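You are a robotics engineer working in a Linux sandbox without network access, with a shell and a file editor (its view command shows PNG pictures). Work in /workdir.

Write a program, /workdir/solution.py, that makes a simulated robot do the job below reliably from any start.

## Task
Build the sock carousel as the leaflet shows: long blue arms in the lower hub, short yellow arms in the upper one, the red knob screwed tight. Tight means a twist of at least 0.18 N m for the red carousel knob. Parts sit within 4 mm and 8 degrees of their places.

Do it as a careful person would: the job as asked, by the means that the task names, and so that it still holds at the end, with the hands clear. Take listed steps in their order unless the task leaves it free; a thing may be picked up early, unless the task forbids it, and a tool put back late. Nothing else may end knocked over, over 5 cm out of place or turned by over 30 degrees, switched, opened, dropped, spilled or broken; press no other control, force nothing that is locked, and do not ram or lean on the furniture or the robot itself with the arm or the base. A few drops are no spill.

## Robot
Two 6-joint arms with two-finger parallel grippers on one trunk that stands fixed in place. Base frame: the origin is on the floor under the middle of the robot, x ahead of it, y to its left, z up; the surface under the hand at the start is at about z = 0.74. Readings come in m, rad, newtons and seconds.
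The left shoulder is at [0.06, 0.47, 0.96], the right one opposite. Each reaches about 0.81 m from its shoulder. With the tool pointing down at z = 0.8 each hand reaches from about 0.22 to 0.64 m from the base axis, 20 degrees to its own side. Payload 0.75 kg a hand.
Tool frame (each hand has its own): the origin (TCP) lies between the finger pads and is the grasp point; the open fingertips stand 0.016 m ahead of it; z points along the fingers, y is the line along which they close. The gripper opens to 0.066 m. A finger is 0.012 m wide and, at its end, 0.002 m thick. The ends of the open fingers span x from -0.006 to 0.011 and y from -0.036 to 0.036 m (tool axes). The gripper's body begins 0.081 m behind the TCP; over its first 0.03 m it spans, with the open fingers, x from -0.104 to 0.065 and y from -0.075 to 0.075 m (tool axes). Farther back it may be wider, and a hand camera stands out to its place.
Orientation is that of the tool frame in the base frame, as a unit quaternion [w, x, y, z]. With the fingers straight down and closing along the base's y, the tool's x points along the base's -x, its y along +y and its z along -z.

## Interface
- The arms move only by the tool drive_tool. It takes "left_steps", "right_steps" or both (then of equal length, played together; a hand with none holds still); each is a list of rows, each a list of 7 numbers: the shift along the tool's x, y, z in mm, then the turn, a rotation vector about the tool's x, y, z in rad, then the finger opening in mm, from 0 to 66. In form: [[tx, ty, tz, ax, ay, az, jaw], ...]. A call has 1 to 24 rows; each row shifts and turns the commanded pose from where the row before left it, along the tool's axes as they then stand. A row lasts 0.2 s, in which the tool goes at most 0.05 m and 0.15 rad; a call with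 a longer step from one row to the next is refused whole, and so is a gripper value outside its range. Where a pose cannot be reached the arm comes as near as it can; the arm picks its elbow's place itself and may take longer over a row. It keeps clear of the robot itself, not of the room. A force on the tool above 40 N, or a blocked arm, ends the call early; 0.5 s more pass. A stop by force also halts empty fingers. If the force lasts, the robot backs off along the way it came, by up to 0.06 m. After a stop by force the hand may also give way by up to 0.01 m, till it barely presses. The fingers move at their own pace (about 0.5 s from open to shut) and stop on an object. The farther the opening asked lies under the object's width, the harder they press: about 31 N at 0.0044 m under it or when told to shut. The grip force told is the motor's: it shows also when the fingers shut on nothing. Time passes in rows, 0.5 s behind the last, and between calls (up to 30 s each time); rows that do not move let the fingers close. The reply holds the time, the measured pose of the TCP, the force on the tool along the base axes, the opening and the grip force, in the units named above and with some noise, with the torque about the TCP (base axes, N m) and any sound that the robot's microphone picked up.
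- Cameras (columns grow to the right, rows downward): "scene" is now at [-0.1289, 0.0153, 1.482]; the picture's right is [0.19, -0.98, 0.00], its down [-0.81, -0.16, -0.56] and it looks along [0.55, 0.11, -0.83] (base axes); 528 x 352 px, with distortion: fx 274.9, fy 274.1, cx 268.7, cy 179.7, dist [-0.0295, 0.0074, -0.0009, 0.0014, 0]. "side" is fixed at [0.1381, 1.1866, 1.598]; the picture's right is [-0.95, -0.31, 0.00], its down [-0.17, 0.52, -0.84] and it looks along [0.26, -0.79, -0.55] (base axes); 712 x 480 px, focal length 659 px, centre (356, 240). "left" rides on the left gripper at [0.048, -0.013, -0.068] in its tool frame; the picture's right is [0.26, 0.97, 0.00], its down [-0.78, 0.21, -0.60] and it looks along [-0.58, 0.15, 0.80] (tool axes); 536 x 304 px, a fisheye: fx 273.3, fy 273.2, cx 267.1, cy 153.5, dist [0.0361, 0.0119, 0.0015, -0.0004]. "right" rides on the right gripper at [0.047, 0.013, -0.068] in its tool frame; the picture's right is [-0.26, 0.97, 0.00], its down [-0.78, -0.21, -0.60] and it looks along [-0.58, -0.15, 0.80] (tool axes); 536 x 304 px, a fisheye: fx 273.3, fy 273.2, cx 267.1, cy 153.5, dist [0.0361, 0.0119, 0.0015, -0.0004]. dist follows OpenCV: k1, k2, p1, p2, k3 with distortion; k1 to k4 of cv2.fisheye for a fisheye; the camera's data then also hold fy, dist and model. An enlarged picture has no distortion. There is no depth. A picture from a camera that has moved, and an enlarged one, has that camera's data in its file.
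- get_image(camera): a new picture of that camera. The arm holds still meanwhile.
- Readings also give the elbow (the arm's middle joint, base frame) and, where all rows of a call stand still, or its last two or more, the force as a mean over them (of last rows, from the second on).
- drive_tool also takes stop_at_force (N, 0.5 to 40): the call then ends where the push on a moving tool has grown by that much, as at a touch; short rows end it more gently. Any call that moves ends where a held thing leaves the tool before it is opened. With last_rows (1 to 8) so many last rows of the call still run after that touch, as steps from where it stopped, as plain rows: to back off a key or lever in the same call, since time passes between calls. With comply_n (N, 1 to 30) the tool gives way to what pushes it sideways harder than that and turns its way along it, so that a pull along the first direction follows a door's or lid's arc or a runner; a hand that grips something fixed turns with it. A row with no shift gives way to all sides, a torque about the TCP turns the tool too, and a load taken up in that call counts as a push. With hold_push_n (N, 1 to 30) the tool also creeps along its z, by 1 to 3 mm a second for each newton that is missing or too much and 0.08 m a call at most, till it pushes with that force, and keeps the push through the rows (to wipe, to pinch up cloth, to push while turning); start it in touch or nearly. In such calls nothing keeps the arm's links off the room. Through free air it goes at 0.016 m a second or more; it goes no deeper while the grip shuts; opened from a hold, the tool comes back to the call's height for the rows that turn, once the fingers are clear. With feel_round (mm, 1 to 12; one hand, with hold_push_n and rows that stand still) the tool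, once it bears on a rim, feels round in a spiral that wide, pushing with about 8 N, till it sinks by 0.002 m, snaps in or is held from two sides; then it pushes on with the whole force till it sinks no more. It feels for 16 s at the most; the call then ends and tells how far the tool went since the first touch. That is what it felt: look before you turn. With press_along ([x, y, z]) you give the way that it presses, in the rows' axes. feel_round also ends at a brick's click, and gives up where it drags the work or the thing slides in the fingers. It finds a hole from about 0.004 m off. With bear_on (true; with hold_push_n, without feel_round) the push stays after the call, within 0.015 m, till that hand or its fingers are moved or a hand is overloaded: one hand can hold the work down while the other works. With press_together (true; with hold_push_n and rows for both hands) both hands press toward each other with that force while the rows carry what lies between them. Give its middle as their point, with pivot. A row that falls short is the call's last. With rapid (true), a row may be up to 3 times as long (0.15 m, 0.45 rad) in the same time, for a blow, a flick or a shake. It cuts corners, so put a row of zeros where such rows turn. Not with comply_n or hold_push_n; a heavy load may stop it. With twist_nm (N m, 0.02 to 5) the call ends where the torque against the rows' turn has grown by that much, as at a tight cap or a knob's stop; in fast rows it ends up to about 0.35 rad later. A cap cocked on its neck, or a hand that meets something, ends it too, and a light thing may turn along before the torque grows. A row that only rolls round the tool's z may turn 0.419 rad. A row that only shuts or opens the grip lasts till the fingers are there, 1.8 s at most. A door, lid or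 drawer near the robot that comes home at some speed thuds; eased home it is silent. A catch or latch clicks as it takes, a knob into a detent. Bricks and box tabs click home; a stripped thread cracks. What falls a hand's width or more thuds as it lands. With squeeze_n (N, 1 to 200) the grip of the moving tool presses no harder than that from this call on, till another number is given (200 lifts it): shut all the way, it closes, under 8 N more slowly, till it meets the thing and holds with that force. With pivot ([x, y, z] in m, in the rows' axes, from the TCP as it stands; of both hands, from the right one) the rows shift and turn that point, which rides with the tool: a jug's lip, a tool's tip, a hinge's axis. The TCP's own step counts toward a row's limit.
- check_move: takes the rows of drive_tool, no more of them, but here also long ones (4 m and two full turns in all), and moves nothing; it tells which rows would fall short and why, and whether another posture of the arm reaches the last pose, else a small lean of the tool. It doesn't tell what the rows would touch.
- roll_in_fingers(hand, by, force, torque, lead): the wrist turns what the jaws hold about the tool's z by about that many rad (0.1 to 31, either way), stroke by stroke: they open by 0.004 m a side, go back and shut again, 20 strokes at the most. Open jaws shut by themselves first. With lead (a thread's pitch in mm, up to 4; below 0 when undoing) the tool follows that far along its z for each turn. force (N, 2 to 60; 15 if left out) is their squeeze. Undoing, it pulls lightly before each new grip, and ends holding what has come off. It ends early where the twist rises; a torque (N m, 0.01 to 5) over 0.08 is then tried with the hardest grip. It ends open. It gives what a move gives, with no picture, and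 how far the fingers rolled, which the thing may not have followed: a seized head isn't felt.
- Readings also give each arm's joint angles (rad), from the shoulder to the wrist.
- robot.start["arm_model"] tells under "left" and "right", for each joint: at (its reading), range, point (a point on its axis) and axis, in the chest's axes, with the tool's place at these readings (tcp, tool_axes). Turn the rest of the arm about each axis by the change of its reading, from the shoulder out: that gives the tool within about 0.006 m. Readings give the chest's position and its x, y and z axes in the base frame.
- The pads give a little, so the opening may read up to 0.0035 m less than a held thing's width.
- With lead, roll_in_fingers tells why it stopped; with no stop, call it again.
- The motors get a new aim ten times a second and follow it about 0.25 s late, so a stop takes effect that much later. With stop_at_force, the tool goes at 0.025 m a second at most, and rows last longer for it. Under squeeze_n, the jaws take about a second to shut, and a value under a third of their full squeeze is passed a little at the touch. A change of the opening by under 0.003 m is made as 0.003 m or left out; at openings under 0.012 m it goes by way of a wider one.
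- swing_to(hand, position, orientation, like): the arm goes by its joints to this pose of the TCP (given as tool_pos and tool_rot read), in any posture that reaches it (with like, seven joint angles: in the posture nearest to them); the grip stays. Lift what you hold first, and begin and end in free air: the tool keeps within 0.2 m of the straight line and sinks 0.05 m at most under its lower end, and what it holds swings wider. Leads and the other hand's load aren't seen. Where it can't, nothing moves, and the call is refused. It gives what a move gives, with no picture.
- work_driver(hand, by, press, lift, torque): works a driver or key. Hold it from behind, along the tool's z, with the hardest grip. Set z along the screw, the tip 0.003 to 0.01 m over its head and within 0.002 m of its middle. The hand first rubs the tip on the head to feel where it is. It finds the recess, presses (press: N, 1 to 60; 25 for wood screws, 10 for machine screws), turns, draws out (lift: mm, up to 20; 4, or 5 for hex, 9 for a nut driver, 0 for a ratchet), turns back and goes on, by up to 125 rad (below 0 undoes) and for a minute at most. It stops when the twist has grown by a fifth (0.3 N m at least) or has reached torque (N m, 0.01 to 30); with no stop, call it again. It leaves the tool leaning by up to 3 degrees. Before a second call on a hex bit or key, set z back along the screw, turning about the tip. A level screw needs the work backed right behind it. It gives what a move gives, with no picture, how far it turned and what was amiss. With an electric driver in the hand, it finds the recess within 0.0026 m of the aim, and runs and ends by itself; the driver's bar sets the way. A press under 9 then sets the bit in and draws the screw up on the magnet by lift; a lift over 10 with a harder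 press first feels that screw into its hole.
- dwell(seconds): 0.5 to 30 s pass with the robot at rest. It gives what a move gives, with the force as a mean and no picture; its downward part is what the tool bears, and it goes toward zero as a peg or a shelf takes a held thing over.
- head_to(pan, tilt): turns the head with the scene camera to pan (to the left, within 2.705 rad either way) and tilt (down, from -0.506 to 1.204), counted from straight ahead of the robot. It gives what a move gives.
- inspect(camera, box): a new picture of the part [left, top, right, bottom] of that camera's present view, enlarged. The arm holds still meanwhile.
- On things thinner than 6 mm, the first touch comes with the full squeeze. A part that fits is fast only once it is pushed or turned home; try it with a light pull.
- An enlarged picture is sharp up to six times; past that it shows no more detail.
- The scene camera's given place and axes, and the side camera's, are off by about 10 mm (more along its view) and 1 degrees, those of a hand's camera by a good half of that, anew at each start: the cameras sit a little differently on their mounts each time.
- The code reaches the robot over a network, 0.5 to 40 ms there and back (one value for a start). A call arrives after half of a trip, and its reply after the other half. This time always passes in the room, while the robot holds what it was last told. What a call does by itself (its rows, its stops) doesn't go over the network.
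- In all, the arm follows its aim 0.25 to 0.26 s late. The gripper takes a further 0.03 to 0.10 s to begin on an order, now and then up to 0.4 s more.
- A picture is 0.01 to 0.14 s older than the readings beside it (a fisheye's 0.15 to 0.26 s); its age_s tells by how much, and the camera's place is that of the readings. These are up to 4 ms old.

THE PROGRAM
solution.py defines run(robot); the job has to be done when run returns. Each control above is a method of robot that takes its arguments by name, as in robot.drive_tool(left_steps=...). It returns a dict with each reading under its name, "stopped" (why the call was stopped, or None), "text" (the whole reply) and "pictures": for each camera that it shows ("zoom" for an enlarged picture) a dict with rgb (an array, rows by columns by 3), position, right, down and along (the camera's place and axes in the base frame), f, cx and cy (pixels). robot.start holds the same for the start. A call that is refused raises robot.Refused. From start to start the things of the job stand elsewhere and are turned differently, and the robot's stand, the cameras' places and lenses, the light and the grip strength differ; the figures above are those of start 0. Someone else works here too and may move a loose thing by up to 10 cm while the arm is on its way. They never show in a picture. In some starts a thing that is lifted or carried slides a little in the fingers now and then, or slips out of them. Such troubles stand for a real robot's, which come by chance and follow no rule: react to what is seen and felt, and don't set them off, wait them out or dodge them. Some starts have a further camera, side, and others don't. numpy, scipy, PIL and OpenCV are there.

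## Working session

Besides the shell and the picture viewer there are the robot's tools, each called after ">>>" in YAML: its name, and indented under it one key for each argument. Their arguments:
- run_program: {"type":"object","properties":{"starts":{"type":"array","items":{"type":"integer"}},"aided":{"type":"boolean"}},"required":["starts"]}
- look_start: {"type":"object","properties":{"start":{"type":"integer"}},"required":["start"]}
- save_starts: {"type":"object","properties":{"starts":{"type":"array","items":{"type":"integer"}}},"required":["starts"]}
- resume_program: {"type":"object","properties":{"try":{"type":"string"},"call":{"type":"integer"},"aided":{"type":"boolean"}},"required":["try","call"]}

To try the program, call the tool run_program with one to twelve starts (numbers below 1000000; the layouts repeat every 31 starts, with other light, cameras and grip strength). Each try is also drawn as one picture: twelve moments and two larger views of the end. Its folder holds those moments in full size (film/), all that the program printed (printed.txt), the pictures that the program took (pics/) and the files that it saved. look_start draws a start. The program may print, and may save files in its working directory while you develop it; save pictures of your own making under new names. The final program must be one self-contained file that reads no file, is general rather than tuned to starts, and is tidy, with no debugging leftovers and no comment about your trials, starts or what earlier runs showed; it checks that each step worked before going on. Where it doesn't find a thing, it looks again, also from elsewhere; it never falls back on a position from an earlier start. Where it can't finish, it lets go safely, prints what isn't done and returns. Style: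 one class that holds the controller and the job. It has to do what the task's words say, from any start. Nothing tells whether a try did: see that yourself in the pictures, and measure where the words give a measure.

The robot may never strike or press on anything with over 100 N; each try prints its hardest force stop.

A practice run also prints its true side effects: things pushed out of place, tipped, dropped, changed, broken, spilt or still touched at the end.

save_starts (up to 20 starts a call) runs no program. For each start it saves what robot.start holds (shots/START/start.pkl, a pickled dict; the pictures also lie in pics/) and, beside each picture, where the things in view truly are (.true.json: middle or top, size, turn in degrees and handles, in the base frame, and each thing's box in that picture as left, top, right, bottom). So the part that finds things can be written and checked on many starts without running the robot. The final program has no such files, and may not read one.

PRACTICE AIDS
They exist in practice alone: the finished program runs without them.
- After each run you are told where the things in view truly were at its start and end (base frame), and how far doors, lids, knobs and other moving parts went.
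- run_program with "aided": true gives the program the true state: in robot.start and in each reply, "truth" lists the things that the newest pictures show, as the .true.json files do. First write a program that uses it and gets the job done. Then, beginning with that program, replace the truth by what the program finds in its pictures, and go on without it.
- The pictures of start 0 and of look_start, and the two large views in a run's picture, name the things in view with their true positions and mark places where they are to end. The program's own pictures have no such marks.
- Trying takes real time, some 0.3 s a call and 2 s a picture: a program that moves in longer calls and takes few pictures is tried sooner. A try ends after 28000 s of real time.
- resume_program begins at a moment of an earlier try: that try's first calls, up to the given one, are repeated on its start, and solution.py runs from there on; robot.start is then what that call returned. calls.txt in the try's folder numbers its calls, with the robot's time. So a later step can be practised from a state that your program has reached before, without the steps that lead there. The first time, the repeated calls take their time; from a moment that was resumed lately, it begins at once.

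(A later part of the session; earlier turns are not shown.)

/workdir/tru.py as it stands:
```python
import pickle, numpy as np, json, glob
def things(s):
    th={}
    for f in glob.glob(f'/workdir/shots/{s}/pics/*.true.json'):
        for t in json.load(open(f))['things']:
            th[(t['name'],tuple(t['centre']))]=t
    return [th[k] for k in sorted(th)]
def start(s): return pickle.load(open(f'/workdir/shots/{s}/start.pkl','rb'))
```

```bash
cd /workdir; ls; wc -l src/*.py dev.py exp.py; cat src/10_geometry.py src/20_shapes.py
```

```text
__pycache__
armfits.pkl
build.sh
cal0.pkl
cal2.pkl
cal5.pkl
core.py
dev.py
exp.py
hubfits.pkl
lib0.py
mont.py
pics
runs
shots
solution.py
src
start0
t1.py
t2.py
t3.py
t4.py
t5.py
t6.py
t7.py
t8.py
t9.py
tru.py
v
vis0.py
  181 src/10_geometry.py
   63 src/20_shapes.py
   98 src/25_models.py
  203 src/30_vision.py
  266 src/40_motion.py
   73 src/50_looking.py
   62 src/55_calibrating.py
   73 src/70_handling.py
   44 dev.py
   33 exp.py
 1096 total
"""Builds the sock carousel.  Lengths are in mm, poses are 4 x 4 matrices in the base frame."""
import itertools
from types import SimpleNamespace as Record

import cv2
import numpy as np
from numpy.linalg import inv, norm
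from scipy.sparse.csgraph import dijkstra
from scipy.spatial import ConvexHull
from scipy.spatial.transform import Rotation

UP = np.array([0.0, 0.0, 1.0])
COLOURS = {"blue": (-1, 0, 1, 0.1), "yellow": (-2, 3, -1, 0.1), "teal": (-1, 1, 0, 0.2), "red": (1, -1, 0, 0.6),
           "wood": (1, 0, -1, 0.15)}
EDGE_KINDS = ("rim", "dark", "edge")


# ---------------------------------------------------------------------------- poses

def frame(place=(0, 0, 0), turn=(0, 0, 0)):
    """A pose from a place and a rotation vector or matrix."""
    pose = np.eye(4)
    pose[:3, 3] = place
    pose[:3, :3] = turn if np.ndim(turn) == 2 else cv2.Rodrigues(np.array(turn, float))[0]
    return pose


def at(x=0.0, y=0.0, z=0.0):
    pose = np.eye(4)
    pose[:3, 3] = x, y, z
    return pose


def about(axis, degrees):
    pose, c, s = np.eye(4), np.cos(np.radians(degrees)), np.sin(np.radians(degrees))
    i, j = (axis + 1) % 3, (axis + 2) % 3
    pose[i, i], pose[i, j], pose[j, i], pose[j, j] = c, -s, s, c
    return pose


def rx(degrees):
    return about(0, degrees)


def ry(degrees):
    return about(1, degrees)


def rz(degrees):
    return about(2, degrees)


def carry(pose, points):
    return np.asarray(points, float) @ pose[:3, :3].T + pose[:3, 3]


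def unit(vector):
    return np.asarray(vector) / (norm(vector) + 1e-12)


def rotvec(pose):
    return Rotation.from_matrix(pose[:3, :3]).as_rotvec()


def gap(a, b):
    """Shift and rotation vector from pose a to pose b, in a's axes."""
    step = inv(a) @ b
    return np.r_[step[:3, 3], rotvec(step)]


def nudge(pose, step):
    return pose @ frame(step[:3], step[3:])


def adjoint(relative):
    """Turns a small step of one frame into that of a frame which is fixed to it."""
    back = relative[:3, :3].T
    return np.block([[back, back @ np.cross(relative[:3, 3], np.eye(3))], [np.zeros((3, 3)), back]])


def between(a, b, share):
    return nudge(a, gap(a, b) * share)


def heading(vector):
    return np.degrees(np.arctan2(vector[1], vector[0]))


def wrap(degrees, period=360):
    return (degrees + period / 2) % period - period / 2


def angle(a, b):
    return np.degrees(np.arccos(np.clip(unit(a) @ unit(b), -1, 1)))


def swing_onto(a, b):
    """The least rotation that takes direction a to direction b."""
    return frame(turn=unit(np.cross(a, b)) * np.radians(angle(a, b)))


def placed(pose, place):
    return frame(place, pose[:3, :3])


# ---------------------------------------------------------------------------- kinematics

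def links(hand, q):
    """Frames at the shoulder, the elbow, the wrist and the TCP for six joint angles in degrees."""
    shoulder = at(*hand.shoulder) @ rz(q[0]) @ ry(q[1])
    elbow = shoulder @ at(z=hand.upper) @ ry(q[2])
    wrist = elbow @ at(z=hand.fore) @ rz(q[3]) @ ry(q[4])
    return shoulder, elbow, wrist, wrist @ at(z=hand.tool) @ rz(q[5])


def forward(hand, q):
    return links(hand, q)[3]


def jacobian(hand, q):
    """Motion of the tool, as gap() gives it, for a degree of each joint."""
    shoulder, elbow, wrist, tool = links(hand, q)
    axes = np.array([UP, shoulder[:3, 1], elbow[:3, 1], elbow[:3, 2], wrist[:3, 1], wrist[:3, 2]])
    pivots = np.array([shoulder, shoulder, elbow, wrist, wrist, wrist])[:, :3, 3]
    shifts = np.cross(axes, tool[:3, 3] - pivots)
    return np.radians(np.c_[shifts @ tool[:3, :3], axes @ tool[:3, :3]].T)


def joint_step(hand, q, step, damping=0.02):
    """The small joint motion that best makes a step of the tool; stays small near a singularity."""
    scale = np.array([1, 1, 1, 60, 60, 60])
    motion = jacobian(hand, q) * scale[:, None]
    return np.linalg.solve(motion.T @ motion + damping ** 2 * np.eye(6), motion.T @ (step * scale))


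def postures(hand, pose):
    """The elbow-up joint angles that give a tool pose, whatever the joints' ranges."""
    wrist = pose[:3, 3] - hand.tool * pose[:3, 2] - hand.shoulder
    bend = (wrist @ wrist - hand.upper ** 2 - hand.fore ** 2) / (2 * hand.upper * hand.fore)
    if abs(bend) >= 1:
        return []
    bend = np.arccos(bend)
    lean = np.arctan2(norm(wrist[:2]), wrist[2]) - np.arctan2(
        hand.fore * np.sin(bend), hand.upper + hand.fore * np.cos(bend))
    base = [heading(wrist), np.degrees(lean), np.degrees(bend)]
    rest = (rz(base[0]) @ ry(base[1] + base[2]))[:3, :3].T @ pose[:3, :3]
    found = []
    for roll in heading(rest[:, 2]), wrap(heading(rest[:, 2]) + 180):
        level = rz(-roll)[:3, :3] @ rest
        found.append(np.r_[base, roll, heading(level[[2, 0], 2]), heading(level[1, [1, 0]])])
    return found


def inverse(hand, pose, spare=4):
    """The posture within the joints' ranges that has the forearm least rolled, or None."""
    good = [q for q in postures(hand, pose)
            if (q > hand.low + spare).all() and (q < hand.high - spare).all() and abs(q[3]) < 115]
    return min(good, key=lambda q: abs(q[3]), default=None)


def hand_from(model, chest):
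    """The arm's dimensions, and how its readings map to the joint angles used here."""
    moving = [0, 1, 3, 4, 5, 6]
    points = (np.array(model["point"]) + chest) * 1000
    tool = frame((np.array(model["tcp"]) + chest) * 1000,
                 Rotation.from_matrix(np.transpose(model["tool_axes"])).as_matrix())
    hand = Record(shoulder=points[1], upper=norm(points[3] - points[1]), moving=moving,
                 fore=norm(points[5] - points[3]), tool=norm(tool[:3, 3] - points[5]))
    q = min(postures(hand, tool), key=lambda q: abs(q[3]))
    axes = tool[:3, :3] @ jacobian(hand, q)[3:]
    hand.sign = np.sign((axes.T * np.array(model["axis"])[moving]).sum(1))
    hand.zero = q - hand.sign * np.degrees(model["at"])[moving]
    ends = hand.zero[:, None] + hand.sign[:, None] * np.degrees(model["range"])[moving]
    hand.low, hand.high = ends.min(1), ends.max(1)
    hand.low[2] = 16
    return hand


def tool_reading(reply, name):
    return frame(np.array(reply[name + "_tool_pos"]) * 1000,
                 Rotation.from_quat(np.roll(reply[name + "_tool_rot"], -1)).as_matrix())


# ---------------------------------------------------------------------------- shapes

def ring(radius, z, sides=40):
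    turns = np.arange(sides) * 2 * np.pi / sides
    return np.c_[radius * np.cos(turns), radius * np.sin(turns), np.full(sides, z)]


def lathe(*profile):
    return np.vstack([ring(radius, z) for radius, z in profile])


def block(xs, ys, zs):
    return np.array(list(itertools.product(xs, ys, zs)), float)


def solid(corners):
    """A convex body: its corners, its faces as half-spaces and a ball round it."""
    hull = ConvexHull(corners)
    faces = hull.equations[np.unique(hull.equations.round(3), axis=0, return_index=True)[1]]
    middle = (corners.min(0) + corners.max(0)) / 2
    return Record(corners=corners, faces=faces, middle=middle, radius=norm(corners - middle, axis=1).max(),
                  low=corners.min(0), high=corners.max(0), triangles=corners[hull.simplices])


def skin(solids, pitch=4.0):
    """Points about a pitch apart on the surfaces of convex bodies."""
    points = []
    for triangle in np.vstack([piece.triangles for piece in solids]):
        n = int(norm(triangle - np.roll(triangle, 1, 0), axis=1).max() / pitch * 1.5) + 1
        i, j = np.nonzero(np.add.outer(np.arange(n + 1), np.arange(n + 1)) <= n)
        points.append(np.c_[i, j, n - i - j] @ triangle / n)
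    points = np.vstack(points)
    points = points[np.argsort(-norm(points - points.mean(0), axis=1))]
    return points[np.unique((points / pitch).round(), axis=0, return_index=True)[1]]


def shape(kind, colour, pieces, marks=(), extras=(), **more):
    """A thing's model: the convex pieces whose outline shows, marks on its top, and further pieces."""
    solids = [solid(corners) for corners in (*pieces, *extras)]
    corners = np.vstack([piece.corners for piece in solids])
    middle = (corners.min(0) + corners.max(0)) / 2
    return Record(kind=kind, colour=colour, shown=len(pieces), solids=solids, marks=list(marks), corners=corners,
                  points=skin(solids), key=skin(solids[:len(pieces)], 12), middle=middle, radius=norm(corners - middle, axis=1).max(),
                  height=corners[:, 2].max(), **more)


def pierced(piece, eye, points, reach):
    """Which rays from the eye through the points meet a convex body within a share of their length."""
    start = piece.faces[:, :3] @ eye + piece.faces[:, 3]
    rate = (points - eye) @ piece.faces[:, :3].T
    cross = -start / np.where(np.abs(rate) < 1e-9, 1e-9, rate)
    enter, leave = np.where(rate < 0, cross, 0).max(1), np.where(rate >= 0, cross, np.inf).min(1)
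    return enter < np.minimum(leave, reach)


def distance(piece, points, limit):
    """About how far the nearest point lies outside a convex body, up to a limit."""
    near = points[((points > piece.low - limit) & (points < piece.high + limit)).all(1)]
    if not len(near):
        return limit
    return min(limit, (near @ piece.faces[:, :3].T + piece.faces[:, 3]).max(1).min())
```

```bash
cd /workdir; cat src/25_models.py src/30_vision.py
```

```text
def hub_shape(colour):
    slot = np.array([(12.65, -4.27, 24), (24.4, -4.27, 24), (24.4, 4.27, 24), (12.65, 4.27, 24)])
    marks = [(carry(rz(72 * i), slot), "dark") for i in range(5)] + [(ring(5.57, 24), "dark")]
    return shape("hub", colour, [lathe((28, 0), (29, 1), (29, 23), (28, 24))], marks)


def arm_shape(colour, end, pegs):
    """The origin is the middle of the tenon's root, x runs out along the bar."""
    bar = np.vstack([block((-5.25, end), (-3.2, 3.2), (0.5, 9)), block((-4.75, end - 0.5), (-3.7, 3.7), (0.5, 9)),
                     block((-4.75, end - 0.5), (-3.2, 3.2), (0, 9.5))])
    tenon = np.vstack([block((-5.45, 5.45), (-3.8, 3.8), (0, -17.6)), block((-3.8, 3.8), (-2.2, 2.2), (-20.3,))])
    return shape("arm", colour, [bar, tenon], extras=[block((x - 4, x + 4), (-4, 4), (-23, 0)) for x in pegs], end=end)


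def board_shape(dowels):
    """A board with its rack of two notched rails, and its dowels."""
    rails = [block((x - 3, x + 3), (-100, 100), (8, 35)) for x in (21, 63)]
    notches = [block((x - 3, x + 3), (y + side - 2, y + side + 2), (35, 42))
               for x in (21, 63) for y in range(-80, 81, 40) for side in (-7, 7)]
    dowels = [lathe((6, 8), (6, 24)) + (x, y, 0) for x, y in dowels]
    return shape("board", "wood", [block((-130, 130), (-125, 125), (0, 8))], extras=rails + notches + dowels,
                 half=np.array([130, 125]))


SHAPES = {
    "foot": shape("foot", None, [lathe((75, 0), (75, 11), (14, 20)), lathe((4.95, 20), (4.95, 224.4)),
                                 lathe((3.9, 224.4), (3.9, 235.6)), lathe((3.1, 235.6), (3.1, 238))]),
    "post": shape("post", None, [lathe((12, 0), (12, 75))], [(ring(12, 75), "edge"), (ring(6.5, 75), "dark")]),
    "blue hub": hub_shape("blue"),
    "blue arm": arm_shape("blue", 121.7, (46, 80, 114)),
    "spool": shape("spool", None, [lathe((27, 10.7), (27, 13.5)), lathe((11.5, 13.5), (11.5, 56))],
                   [(ring(11.5, 56), "edge"), (ring(5.6, 56), "dark")], [lathe((11.5, 0), (11.5, 10.7))]),
    "yellow hub": hub_shape("yellow"),
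    "yellow arm": arm_shape("yellow", 87.8, (46, 80)),
    "cover": shape("cover", "teal", [lathe((28, 10.7), (28, 18.8), (22.3, 23), (11, 26)), lathe((11.5, 0), (11.5, 10.7))],
                   [(ring(5.6, 26), "dark")]),
    "knob": shape("knob", "red", [lathe((9.4, 0), (9.4, 14)), lathe((14.5, 14), (14.5, 25.8), (9.7, 28))]),
    "left board": board_shape([(-75, -16)]),
    "right board": board_shape([(-74, 89)]),
}
HOLDS = {"foot": (10, (60, 90)), "post": (24, (60, 45)), "hub": (58, (14, 17)), "spool": (23, (42, 34)),
         "cover": (56, (15,)), "knob": (29, (20,))}

FINGER = np.vstack([block((-4, 9), (0.5, 3), (16,)), block((-32, 32), (0.5, 26), (-60, -81))])
FINGERS = [solid(FINGER), solid(FINGER * (1, -1, 1))]
HAND_BODY = [solid(block((-35, 35), (-75, 75), (-81, -125))), solid(block((-35, 35), (-35, 35), (-125, -200))),
             solid(block((-104, -30), (-24, 24), (-81, -140))), solid(block((25, 65), (-28, 28), (-54, -90)))]
HAND_POINTS, FINGER_POINTS = skin(HAND_BODY, 10), skin(FINGERS[:1], 6)
FOREARM_POINTS = np.vstack([ring(45, z, 12) for z in range(0, 331, 15)])
FIXED_POINTS = np.array([(900.0, 0, 750)])
BODY_ROOM, WRIST_RADIUS = 4, 50
TABLE, STAND_FRONT, STAND_TOP, BOARD_TOP = 740.0, 215, 835.0, 8
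SLOT_RADIUS, FOOT_TOP, ROD_TOP = 18.5, 20, 238


def finger_poses(tool, jaw):
    return tool @ at(y=jaw / 2), tool @ at(y=-jaw / 2)


def friction_band(hand, q):
    """How far a command has to lie from each joint's angle to move it down, and to move it up."""
    _, elbow, wrist, tool = frames = links(hand, q)
    upper, fore, tip = np.diff([pose[:3, 3] for pose in frames], axis=0) @ rz(q[0])[:3, 0] / 1000
    twist, bend = np.cross(UP, tool[:3, 2]) @ np.c_[elbow[:3, 2], wrist[:3, 1]]
    down = [-0.13, -0.25 - 4.5 * upper - 4.7 * fore - 2.3 * tip, -0.14 - 2 * fore - 0.4 * tip, -0.16, -0.18, -0.1]
    up = [0.13, 0.16 - 1.9 * upper - fore - tip, 0.29 - 0.9 * fore - 0.6 * tip, 0.15, 0.29, 0.1]
    return np.array([down, up]) - (0, 0, 0, 0.5 * twist, 0.15 * bend, 0)


def grasps(model):
    """Ways to hold a thing: the tool's pose in the thing's frame, its lean, and the thing's width there."""
    found = []
    if model.kind != "arm":
        width, heights = HOLDS[model.kind]
        leans = (0,) if model.kind == "knob" else (0, 15, 25, 32, 40, 50, 62, 70, 80, 90, -15, -30, -65)
        for height, lean, bearing in itertools.product(heights, leans, range(0, 360, 15)):
            tool = at(z=height) @ rz(bearing) @ ry(180 - lean) @ at(-2, 0, -9 if model.kind == "knob" else -6)
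            found.append(Record(tool=tool, lean=lean, width=width, style=(height, lean), place=height))
        return found
    for x, lean, turn, depth in itertools.product((14, 22, 30, 38, 46, 54, 63, 72, 85, 100), range(-60, 61, 15), (0, 180), (11, 5)):
        if x < model.end - 8:
            tool = at(x, 0, 4.7) @ ry(180 + lean) @ rz(turn) @ at(-2, 0, -depth)
            found.append(Record(tool=tool, lean=lean, width=7.5, style="top", place=x))
    for x, lean, turn, side, shift in itertools.product((22, 29, 63, 97), (0, -15, 15, -30, 30), (0, 180), (90, -90), (0, -4, 4)):
        if x < model.end - 8:
            tool = at(x, 0, 4.7 + shift) @ rx(side) @ ry(180 + lean) @ rz(turn) @ at(-2, 0, -13.5 - abs(lean) / 12)
            found.append(Record(tool=tool, lean=lean, width=9.5, style="side", place=x))
    return found


def gripped(relative, grasp, model):
    """A thing's pose in the tool's frame once the jaws have centred it and squared it up."""
    across = grasp.tool[:3, 1] if model.kind == "arm" else unit(relative[1, :3] * (1, 1, 0))
    middle = np.array([grasp.place, 0, 4.7]) if model.kind == "arm" else grasp.place * UP
    square = swing_onto(relative[:3, :3] @ across, np.array([0, 1, 0])) @ placed(relative, 0)
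    return at(*carry(relative, middle) * (1, 0, 1)) @ square @ at(*-middle)


# ---------------------------------------------------------------------------- pictures

def shot_from(picture, pose):
    rgb = picture["rgb"].astype(np.float32)
    logs = np.log(cv2.GaussianBlur(rgb, (0, 0), 0.8) + 6)
    return Record(rgb=rgb, logs=logs, f=picture["f"], centre=np.array([picture["cx"], picture["cy"]]) - 0.5,
                  size=np.array(rgb.shape[1::-1]), pose=pose, layers={}, screens=[], doubt=(0.6, 0.15))


def camera_pose(picture):
    axes = np.transpose([picture["right"], picture["down"], picture["along"]])
    return frame(np.array(picture["position"]) * 1000, Rotation.from_matrix(axes).as_matrix())


def layer(shot, name, blur=0):
    """How far each pixel has a colour (0 to 1), its brightness ("light") or its log colour (None)."""
    if (name, blur) not in shot.layers:
        if blur:
            image = cv2.GaussianBlur(layer(shot, name), (0, 0), blur)
        elif name is None:
            image = shot.logs
        elif name == "light":
            image = shot.logs.mean(2)
        else:
            *weights, least = COLOURS[name]
            image = np.clip((shot.logs @ np.float32(weights) - least) / 0.5, 0, 1)
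        shot.layers[name, blur] = image
    return shot.layers[name, blur]


def pixels(shot, points):
    local = carry(inv(shot.pose), points)
    return local[..., :2] / np.maximum(local[..., 2:], 1) * shot.f + shot.centre


def inside(shot, spots, margin=4):
    return ((spots > margin) & (spots < shot.size - 1 - margin)).all(-1)


def sample(image, spots):
    spots = spots.astype(np.float32)
    return cv2.remap(image, spots[..., 0], spots[..., 1], cv2.INTER_LINEAR, borderMode=cv2.BORDER_REPLICATE)


def covered(eye, points, screens, colour=None):
    """Which points are hidden by screens, or stand before a screen of their own colour."""
    hidden = np.zeros(len(points), bool)
    rays = (points - eye) / norm(points - eye, axis=1)[:, None]
    for pose, piece, tint in screens:
        near = norm(np.cross(rays, carry(pose, piece.middle) - eye), axis=1) < piece.radius
        near &= ~hidden
        if near.any():
            back = inv(pose)
            hidden[near] = pierced(piece, carry(back, eye), carry(back, points[near]),
                                   np.inf if colour and tint == colour else 0.998)
    return hidden


def screens_of(things):
    return [(thing.pose, piece, thing.shape.colour if k < thing.shape.shown else None)
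            for thing in things for k, piece in enumerate(thing.shape.solids)]


def outline(thing, shot, others=(), pitch=6):
    """Points in a thing's frame on its visible edges, their outward normals in the picture, and their kinds."""
    model, eye = thing.shape, shot.pose[:3, 3]
    lines = [(piece.corners, "rim") for piece in model.solids[:model.shown]]
    lines += [mark for mark in model.marks if carry(inv(thing.pose), eye)[2] > mark[0][0, 2] + 5]
    found = []
    for k, (corners, kind) in enumerate(lines):
        spots = np.clip(pixels(shot, carry(thing.pose, corners)), -5000, 5000)
        first = cv2.convexHull(spots.astype(np.float32), returnPoints=False)[:, 0]
        second = np.roll(first, -1)
        sides = spots[second] - spots[first]
        lengths = norm(sides, axis=1) + 1e-9
        along = np.arange(pitch / 2, lengths.sum(), pitch)
        side = np.searchsorted(np.cumsum(lengths), along)
        share = 1 - (np.cumsum(lengths)[side] - along) / lengths[side]
        points = corners[first[side]] + share[:, None] * (corners[second[side]] - corners[first[side]])
        normals = (sides[:, ::-1] * (1, -1) / lengths[:, None])[side]
        found.append(np.c_[points, normals, np.full(len(side), EDGE_KINDS.index(kind)), np.full(len(side), k)])
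    found = np.vstack(found)
    found = found[inside(shot, pixels(shot, carry(thing.pose, found[:, :3])))]
    world = carry(thing.pose, found[:, :3])
    depth = (world - eye) @ shot.pose[:3, 2]
    beside = world + found[:, 3:5] @ shot.pose[:3, :2].T * (2.5 * depth / shot.f)[:, None]
    beside += (eye - world) * (0.7 / depth)[:, None]
    screens, rim = screens_of([thing, *others]) + shot.screens, found[:, 5] == 0
    hidden = np.zeros(len(found), bool)
    hidden[rim] = covered(eye, beside[rim], screens, model.colour)
    hidden[~rim] = covered(eye, beside[~rim], screens)
    found = found[~hidden]
    return Record(points=found[:, :3], normals=found[:, 3:5], kinds=found[:, 5], line=found[:, 6])


def contrast(shot, colour, kinds, step, blur=0):
    """How well the step from outside to inside fits each edge point's kind, from -1 to 1."""
    any_step = np.minimum(norm(step(layer(shot, None, blur)), axis=-1) / 0.5, 1)
    rim = step(layer(shot, colour, blur)) if colour else any_step
    dark = np.clip(-step(layer(shot, "light", blur)) / 0.6, -1, 1)
    kinds = kinds[:, None]
    return np.where(kinds == 0, rim, np.where(kinds == 1, dark, any_step))


def find_edges(thing, shot, edge, reach):
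    """The picture's edges within a reach of pixels across an outline, and their weights."""
    spots = pixels(shot, carry(thing.pose, edge.points))
    shifts = np.arange(-reach - 3, reach + 3.1, 0.5)
    probes = spots[:, None] + shifts[:, None] * edge.normals[:, None]

    def step(image):
        row = sample(image, probes)
        return (row[:, :-8] + row[:, 1:-7] + row[:, 2:-6] - row[:, 6:-2] - row[:, 7:-1] - row[:, 8:]) / 3

    fitting = np.maximum(contrast(shot, thing.shape.colour, edge.kinds, step) - 0.03, 0)
    strength = np.sqrt(fitting * norm(step(shot.rgb), axis=-1) / 150)
    shifts, each = shifts[4:-4], np.arange(len(spots))
    best = np.argmax((strength * np.exp(-0.5 * (shifts / reach) ** 2))[:, 1:-1], 1) + 1
    before, peak, after = strength[each, best - 1], strength[each, best], strength[each, best + 1]
    shift = shifts[best] + np.clip(0.25 * (before - after) / np.minimum(before - 2 * peak + after, -1e-6), -0.5, 0.5)
    return spots + shift[:, None] * edge.normals, np.clip((peak - 0.03) / 0.15, 0, 1)


def edge_terms(thing, shot, edge, hits):
    """How far the outline lies from the found edges, and how it moves with the thing and with the camera."""
    relative = inv(shot.pose) @ thing.pose
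    local = carry(relative, edge.points)
    miss = ((hits - local[:, :2] / local[:, 2:] * shot.f - shot.centre) * edge.normals).sum(1)
    slope = np.c_[edge.normals, -(edge.normals * local[:, :2]).sum(1) / local[:, 2]] * shot.f / local[:, 2:]
    own = slope @ relative[:3, :3]
    return miss, np.c_[own, np.cross(edge.points, own)], -np.c_[slope, np.cross(local, slope)]


def spread(millimetres, degrees):
    return np.r_[np.broadcast_to(millimetres, 3), np.radians(np.broadcast_to(degrees, 3))]


def fit(things, doubts, shots, reaches=(12, 8, 5, 3, 2, 2)):
    """Moves the things, and the cameras within their doubts, till the outlines lie on the pictures' edges.

    Sets each thing's match (the share of its outline that was found) and gives the covariance of their poses.
    """
    bodies = [*things, *shots]
    priors = [body.pose for body in bodies]
    stiffness = np.concatenate([*doubts, *(spread(*shot.doubt) for shot in shots)]) ** -2.0
    for reach in reaches:
        pairs = []
        for (i, thing), (j, shot) in itertools.product(enumerate(things), enumerate(shots, len(things))):
            edge = outline(thing, shot, [other for other in things if other is not thing], 5 + reach / 2)
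            if len(edge.points):
                pairs.append((i, j, edge, *find_edges(thing, shot, edge, reach)))
        for _ in range(3):
            normal, tally = np.diag(stiffness), np.zeros((len(things), 2))
            pull = stiffness * np.concatenate([gap(body.pose, prior) for body, prior in zip(bodies, priors)])
            for i, j, edge, hits, weights in pairs:
                miss, *slopes = edge_terms(bodies[i], bodies[j], edge, hits)
                tally[i] += (weights * (np.abs(miss) < 1.3)).sum(), len(miss)
                weights = weights / (1 + (miss / (0.4 * reach)) ** 2) ** 2 / (0.5 * reach) ** 2
                slopes, index = np.hstack(slopes), np.r_[6 * i:6 * i + 6, 6 * j:6 * j + 6]
                normal[np.ix_(index, index)] += slopes.T @ (slopes * weights[:, None])
                pull[index] += slopes.T @ (weights * miss)
            for body, step in zip(bodies, np.linalg.solve(normal, pull).reshape(-1, 6)):
                body.pose = nudge(body.pose, step)
    for thing, (found, total) in zip(things, tally):
        thing.match, thing.support = found / max(total, 20), found
    return inv(normal)[:6 * len(things), :6 * len(things)]


def slide(thing, shots, shifts, grain, others=()):
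    """For each shift of a thing, how well its outline then fits the pictures, seen at a grain in mm."""
    total, count = np.zeros(len(shifts)), np.zeros(len(shifts))
    for shot in shots:
        size = np.clip(grain * shot.f / norm(carry(thing.pose, thing.shape.middle) - shot.pose[:3, 3]), 1, 16)
        edge = outline(thing, shot, others, max(5, 2 * size))
        if not len(edge.points):
            continue
        spots = pixels(shot, carry(thing.pose, edge.points)[:, None] + shifts)
        across = edge.normals[:, None] * max(size, 1.5)

        def step(image):
            return sample(image, spots - across) - sample(image, spots + across)

        seen = inside(shot, spots, 1)
        total += (contrast(shot, thing.shape.colour, edge.kinds, step, round(size / 2)) * seen).sum(0)
        count += (0.5 + 0.5 * seen).sum(0)
    return total / np.maximum(count, 10)


def grid(span, pitch):
    steps = np.arange(-(span // pitch), span // pitch + 1) * pitch
    return block(steps, steps, (0,))


def box_round(spots, lens, aspect, least=70):
    """A box within a camera's picture that holds the spots."""
    size = np.array(lens["rgb"].shape[1::-1])
    low, high = np.clip(spots.min(0), 0, size), np.clip(spots.max(0), 0, size)
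    height = min(max(((high - low) / (aspect, 1)).max(), least), size[1])
    half = np.array([aspect, 1]) * height / 2
    middle = np.clip((low + high) / 2, half, size - half)
    return [int(value) for value in (*(middle - half), *(middle + half))]
```

```bash
cd /workdir; cat src/40_motion.py src/50_looking.py
```

```text
class CarouselBuilder:
    """Finds the parts, calibrates both arms on them, and builds the carousel."""

    def __init__(self, robot):
        self.robot = robot
        self.hands = self.left, self.right = [self.new_hand(name) for name in ("left", "right")]
        self.things, self.boards, self.sightings = [], [], []
        self.table = 740.0
        self.random = np.random.default_rng(0)
        self.note(robot.start)

    def new_hand(self, name):
        start = self.robot.start
        hand = hand_from(start["arm_model"][name], np.array(start["chest position"]))
        hand.name, hand.side = name, np.sign(hand.shoulder[1])
        hand.mount = hand.nominal = inv(tool_reading(start, name)) @ camera_pose(start["pictures"][name])
        hand.offset, hand.band, hand.slack = np.zeros(6), np.zeros((2, 6)), np.zeros(6)
        hand.aim, hand.jaw, hand.held, hand.grip = None, 66.0, None, None
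        return hand

    # ------------------------------------------------------------------------ moving

    def note(self, reply):
        """Takes over the readings of a reply."""
        self.reply, self.rested = reply, False
        for hand in self.hands:
            joints = hand.zero + hand.sign * np.degrees(reply[hand.name + "_joint angles"])[hand.moving]
            hand.read = joints + joint_step(hand, joints, gap(forward(hand, joints), tool_reading(reply, hand.name)), 2)
            hand.width = reply[hand.name + "_width"] * 1000
            self.update(hand)

    def update(self, hand):
        hand.q = hand.read + hand.offset
        hand.pose = forward(hand, hand.q)
        if hand.held:
            hand.held.pose = hand.pose @ hand.grip

    def rest(self):
        if not self.rested:
            self.note(self.robot.dwell(seconds=0.5))
            self.rested = True

    def lead(self, hand, q, way):
        """The command that brings the joints to q against sag and friction when they move the given ways."""
        low, high = friction_band(hand, q) + hand.band
        return q - hand.offset + (low + high) / 2 + way * (high - low) / 2

    def learn(self, hand, moved):
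        """Learns the friction from where the joints that moved freely came to rest."""
        for joint in np.flatnonzero(np.abs(moved) > 0.05):
            way = np.sign(moved[joint])
            miss = np.clip((hand.aim - self.lead(hand, hand.q, way))[joint], -0.4, 0.4)
            hand.band[:, joint] += miss * np.array([0.3, 0.15])[::-int(way)]

    def swing(self, hand, q):
        """One move along a straight line in joint space."""
        before = hand.q
        aim = np.clip(self.lead(hand, q, np.clip((q - before) / 0.3, -1, 1)), hand.low, hand.high)
        pose, like = forward(hand, aim), np.zeros(7)
        like[hand.moving] = np.radians((aim - hand.zero) * hand.sign)
        self.note(self.robot.swing_to(
            hand=hand.name, position=(pose[:3, 3] / 1000).tolist(), like=like.tolist(),
            orientation=np.roll(Rotation.from_matrix(pose[:3, :3]).as_quat(), 1).tolist()))
        hand.aim = aim

    def drive(self, hand, aims, **options):
        """Plays commanded joint angles as rows.  False if the call was cut short."""
        rows, pose = [], forward(hand, hand.aim)
        for aim in aims:
            first, goal = pose, forward(hand, aim)
            step = gap(first, goal)
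            count = int(max(norm(step[:3]) / 45, norm(step[3:]) / 0.14)) + 1
            for k in range(1, count + 1):
                following = between(first, goal, k / count)
                rows.append([*gap(pose, following).tolist(), float(hand.jaw)])
                pose = following
        for k in range(0, len(rows), 24):
            self.note(self.robot.drive_tool(**{hand.name + "_steps": rows[k:k + 24]}, **options))
            if self.reply["stopped"] or " short" in self.reply["text"]:
                self.swing(hand, hand.q)
                return False
        hand.aim = aims[-1]
        return True

    def follow(self, hand, path, free=True, **options):
        """Moves through joint angles, a row for each."""
        before = hand.q
        ways = np.clip(np.diff([before, *path], axis=0) * len(path) / 0.2, -1, 1)
        aims = [self.lead(hand, q, way) for q, way in zip([before, *path], [ways[0], *ways])]
        done = self.drive(hand, aims, **options)
        hand.slack = ways[-1] * self.play(hand)
        if done and free:
            self.learn(hand, (hand.q - before) * (ways[-1] == np.sign(hand.q - before)))
        return done

    def play(self, hand):
        """Half the width of the band in which each joint sticks."""
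        low, high = friction_band(hand, hand.q) + hand.band
        return np.maximum(high - low, 0.1) / 2

    def shift(self, hand, vector, pitch=4.0, **options):
        """Shifts the command without turning it, which the arm follows more finely than a turn."""
        command = forward(hand, hand.aim)
        count = min(int(norm(vector) / pitch) + 1, 24)
        row = [*(command[:3, :3].T @ vector / count).tolist(), 0, 0, 0, float(hand.jaw)]
        before = hand.q
        self.note(self.robot.drive_tool(**{hand.name + "_steps": [row] * count}, **options))
        options = postures(hand, at(*vector) @ command)
        if self.reply["stopped"] or " short" in self.reply["text"] or not options:
            self.swing(hand, hand.q)
            raise RuntimeError("the %s hand was stopped" % hand.name)
        aim = min(options, key=lambda option: np.abs(option - hand.aim).max())
        moved, play = hand.q - before, self.play(hand)
        hand.slack = np.clip(hand.slack + aim - hand.aim - moved, -play, play)
        along = (np.abs(moved) > 0.08) & (moved * (aim - hand.aim) > 0)
        hand.slack[along], hand.aim = (np.sign(moved) * play)[along], aim

    def creep(self, hand, point, target, pitch=4.0):
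        """Shifts the command so that a point of the tool's frame gets to a target, taking up the joints' play."""
        motion, play = jacobian(hand, hand.q), self.play(hand)
        effect = hand.pose[:3, :3] @ (adjoint(at(*point)) @ motion)[:3]
        rates = np.transpose([joint_step(hand, hand.q, np.r_[axis, 0, 0, 0]) for axis in hand.pose[:3, :3]])
        vector = error = target - carry(hand.pose, point)
        for _ in range(80):
            taken = hand.slack + rates @ vector
            vector = vector + 0.4 * (error - effect @ (taken - np.clip(taken, -play, play)))
        self.shift(hand, vector, pitch)
        return target - carry(hand.pose, point)

    def line(self, hand, q, goal, pitch):
        """Joint angles along the straight line from a posture to a tool pose, or None."""
        first, path = forward(hand, q), []
        step = gap(first, goal)
        count = int(max(norm(step[:3]), norm(step[3:]) * 150) / pitch) + 1
        for k in range(1, count + 1):
            options = postures(hand, between(first, goal, k / count))
            q, last = min(options, key=lambda option: np.abs(option - q).max(), default=q + 360), q
            if np.abs(q - last).max() > 4 + pitch or (q < hand.low + 1).any() or (q > hand.high - 1).any():
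                return None
            path.append(q)
        return path

    def glide(self, hand, goal, pitch=12, **options):
        """Moves the tool straight to a pose, a pitch in mm for each row."""
        path = self.line(hand, hand.q, goal, pitch)
        if path is None:
            raise RuntimeError("a straight move is out of reach")
        return self.follow(hand, path, **options)

    def set_jaw(self, hand, opening, squeeze=200):
        hand.jaw = opening
        self.note(self.robot.drive_tool(**{hand.name + "_steps": [[0, 0, 0, 0, 0, 0, float(opening)]] * 2},
                                        squeeze_n=squeeze))

    # ------------------------------------------------------------------------ keeping clear

    def obstacles(self, hand, but=(), extra=()):
        """Points on all that a hand could meet."""
        clouds = [carry(thing.pose, thing.shape.points) for thing in (*self.things, *self.boards, *extra)
                  if thing is not hand.held and not any(thing is other for other in but)]
        other = self.other(hand)
        _, elbow, wrist, tool = links(other, other.q)
        clouds += [carry(tool, HAND_POINTS), carry(elbow, FOREARM_POINTS), FIXED_POINTS]
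        clouds += [carry(pose, FINGER_POINTS * (1, sign, 1)) for pose, sign in zip(finger_poses(tool, other.jaw), (1, -1))]
        return np.vstack(clouds)

    def other(self, hand):
        return self.right if hand is self.left else self.left

    def floor(self, points):
        """The height of the table, a board or the robot's stand under points."""
        level = np.where(points[:, 0] < STAND_FRONT, STAND_TOP, self.table)
        for board in self.boards:
            over = (np.abs(carry(inv(board.pose), points)[:, :2]) < board.shape.half).all(1)
            level[over] = self.table + BOARD_TOP
        return level

    def clearance(self, hand, q, cloud, jaw, load=None, limit=60.0):
        """The least room that the arm, its hand and what it carries have in a posture."""
        _, elbow, wrist, tool = links(hand, q)
        local = carry(inv(tool), cloud)
        local = local[norm(local - (0, 0, -80), axis=1) < 220 + limit]
        bodies = [(pose, piece, 0) for pose, piece in zip(finger_poses(np.eye(4), jaw), FINGERS)]
        bodies += [(np.eye(4), piece, BODY_ROOM) for piece in HAND_BODY]
        if load:
            bodies += [(load.grip, piece, 0) for piece in load.shape.solids]
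        room = limit
        for pose, piece, pad in bodies:
            room = min(room, distance(piece, carry(inv(pose), local), room + pad) - pad)
        corners = np.vstack([carry(tool @ pose, piece.corners) - pad * UP for pose, piece, pad in bodies]
                            + [wrist[:3, 3] - WRIST_RADIUS * UP])
        along = carry(inv(elbow), cloud)
        along[:, 2] -= np.clip(along[:, 2], 0, hand.fore)
        return min(room, (corners[:, 2] - self.floor(corners)).min(), norm(along, axis=1).min() - WRIST_RADIUS)

    def load(self, hand):
        return hand.held and Record(shape=hand.held.shape, grip=hand.grip)

    def passable(self, hand, a, b, cloud, margin):
        """Whether the line in joint space keeps a margin, which may be less near its ends."""
        def room(q):
            return self.clearance(hand, q, cloud, hand.jaw, self.load(hand))

        poses = [forward(hand, a + (b - a) * share) for share in np.linspace(0, 1, 5)]
        length = sum(norm(gap(p, q) * (1, 1, 1, 130, 130, 130)) for p, q in zip(poses, poses[1:])) + 1
        first, last, done = room(a), room(b), 8
        while done < length:
            spare = room(a + (b - a) * done / length) - min(
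                margin, first - 3 + 0.15 * done, last - 3 + 0.15 * (length - done))
            if spare < 0:
                return False
            done += 10 + spare
        return True

    def raised(self, hand, q):
        """Postures above and behind one."""
        pose, found = forward(hand, q), []
        home = unit((hand.shoulder - pose[:3, 3]) * (1, 1, 0))
        for rise, back in (60, 0), (130, 30), (60, 90), (220, 90):
            options = postures(hand, at(*(rise * UP + back * home)) @ pose)
            options = [option for option in options if (option > hand.low + 3).all() and (option < hand.high - 3).all()]
            found += sorted(options, key=lambda option: np.abs(option - q).max())[:1]
        return found

    def route(self, hand, goal, margin=25):
        """Postures through which the hand gets to a goal in free air, or None."""
        cloud = self.obstacles(hand)
        if self.passable(hand, hand.q, goal, cloud, margin):
            return [goal]
        park = self.park_posture(hand)
        vias = [*self.raised(hand, hand.q), *self.raised(hand, goal), *self.raised(hand, (hand.q + goal) / 2),
                park, np.r_[park[:5], hand.q[5]], np.r_[park[:5], goal[5]]]
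        nodes = [hand.q, goal, *(via for via in vias
                                 if self.clearance(hand, via, cloud, hand.jaw, self.load(hand)) > margin)]
        pace = np.array([1, 1, 1, 0.5, 0.5, 0.3])
        costs = np.array([[np.abs((a - b) * pace).max() + 15 for b in nodes] for a in nodes])
        costs[0, 1], checked = np.inf, set()
        while True:
            lengths, previous = dijkstra(costs, indices=0, return_predecessors=True)
            if np.isinf(lengths[1]):
                return None
            way = [1]
            while way[0]:
                way.insert(0, previous[way[0]])
            for i, j in zip(way, way[1:]):
                if (i, j) not in checked and not self.passable(hand, nodes[i], nodes[j], cloud, margin):
                    costs[i, j] = np.inf
                    break
                checked.add((i, j))
            else:
                return [nodes[i] for i in way[1:]]

    def travel(self, hand, goal):
        way = self.route(hand, goal) or self.route(hand, goal, 10)
        if way is None:
            raise RuntimeError("no free way for the %s hand" % hand.name)
        for q in way:
            self.swing(hand, q)

    def park_posture(self, hand):
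        return inverse(hand, at(300, hand.shoulder[1] + 60 * hand.side, 1030) @ rz(15 * hand.side) @ ry(170))

    def park(self, hand):
        self.travel(hand, self.park_posture(hand))

    # ------------------------------------------------------------------------ looking

    def screens(self):
        """The robot's hands and forearms, which hide things from the cameras."""
        found = []
        for hand in self.hands:
            found += [(pose, piece, None) for pose, piece in zip(finger_poses(hand.pose, hand.width), FINGERS)]
            found += [(hand.pose, piece, None) for piece in HAND_BODY[:3]]
        return found

    def snap(self, hand, points, margin=12):
        """An enlarged picture from a hand's camera that holds the points."""
        self.rest()
        pose = hand.pose @ hand.mount
        lens = self.robot.start["pictures"][hand.name]
        local = (carry(inv(pose), points)[:, None] + ring(margin, 0, 8)).reshape(-1, 3)
        aside = norm(local[:, :2], axis=1, keepdims=True)
        spots = local[:, :2] / aside * np.arctan2(aside, local[:, 2:]) * lens["f"] + (lens["cx"], lens["cy"])
        picture = self.robot.inspect(camera=hand.name, box=box_round(spots, lens, 1))["pictures"]["zoom"]
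        shot = shot_from(picture, pose)
        shot.hand, shot.read, shot.screens = hand, hand.read, self.screens()
        return shot

    def viewpoint(self, hand, points, span, bearing, rise, roll=None, extra=(), screens=()):
        """A free posture from which the hand's camera sees points from about a bearing and an elevation."""
        cloud, target = self.obstacles(hand, extra=extra), (points.min(0) + points.max(0)) / 2
        sight, options = unit(hand.mount[:3, :3] @ (0, -0.17, 1)), []
        held = swing_onto(sight, UP) @ at(*-hand.mount[:3, 3])
        for turn, tilt, far in itertools.product(range(-80, 81, 20), (0, -12, 12, -25), (1, 1.3)):
            view = at(*target) @ rz(bearing + turn) @ ry(-90 - min(rise + tilt, 90)) @ at(z=-span * far)
            for spin in range(-180, 180, 24):
                q = inverse(hand, view @ rz(spin) @ held, 8)
                if q is not None:
                    effort = np.abs(q - hand.q).max() / 6 if roll is None else abs(q[5] - roll)
                    options.append((abs(turn) * np.cos(np.radians(rise)) + abs(tilt) + 40 * (far - 1) + effort + abs(q[3]) / 6, q))
        best, least = None, np.inf
        for cost, q in sorted(options, key=lambda option: option[0]):
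            if cost > least:
                break
            cost += 150 * self.hidden(hand, q, points, screens)
            if cost < least and self.clearance(hand, q, cloud, hand.jaw, self.load(hand)) > 25:
                best, least = q, cost
        return best

    def hidden(self, hand, q, points, screens=()):
        """The share of points that a hand's camera would not see from a posture."""
        tool = forward(hand, q)
        camera = tool @ hand.mount
        fingers = [(pose, piece, None) for pose, piece in zip(finger_poses(tool, hand.jaw - 4), FINGERS)]
        local = carry(inv(camera), points)
        return (covered(camera[:3, 3], points, [*fingers, *screens]) | (np.abs(local[:, 1]) > 0.55 * local[:, 2])).mean()

    def look(self, hand, points, span, bearing, rise, margin=12, **options):
        """Takes a hand's camera to see points; gives its picture, or None where it cannot get to."""
        q = self.viewpoint(hand, points, span, bearing, rise, **options)
        if q is None:
            return None
        self.travel(hand, q)
        return self.snap(hand, points, margin)

    def locate(self, thing, shots, span, turns=(0,), doubt=(8, 6)):
        """Searches a thing within a span of where it is expected, and fits it to the pictures."""
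        shifts = np.vstack([grid(span, 2.5) + (0, 0, z) for z in ((-5, 0, 5) if len(shots) > 1 else (0,))])
        middle, best = thing.shape.middle, (-np.inf, None)
        for turn in turns:
            trial = Record(shape=thing.shape, pose=at(*carry(thing.pose, middle)) @ rz(turn) @ placed(thing.pose, 0) @ at(*-middle))
            scores = slide(trial, shots, shifts, 2.5)
            if scores.max() > best[0]:
                best = scores.max(), at(*shifts[scores.argmax()]) @ trial.pose
        thing.pose = best[1]
        fit([thing], [spread(*doubt)], [Record(**vars(shot)) for shot in shots], (20, 14, 10, 6, 4, 3, 2))
        return thing.match
```

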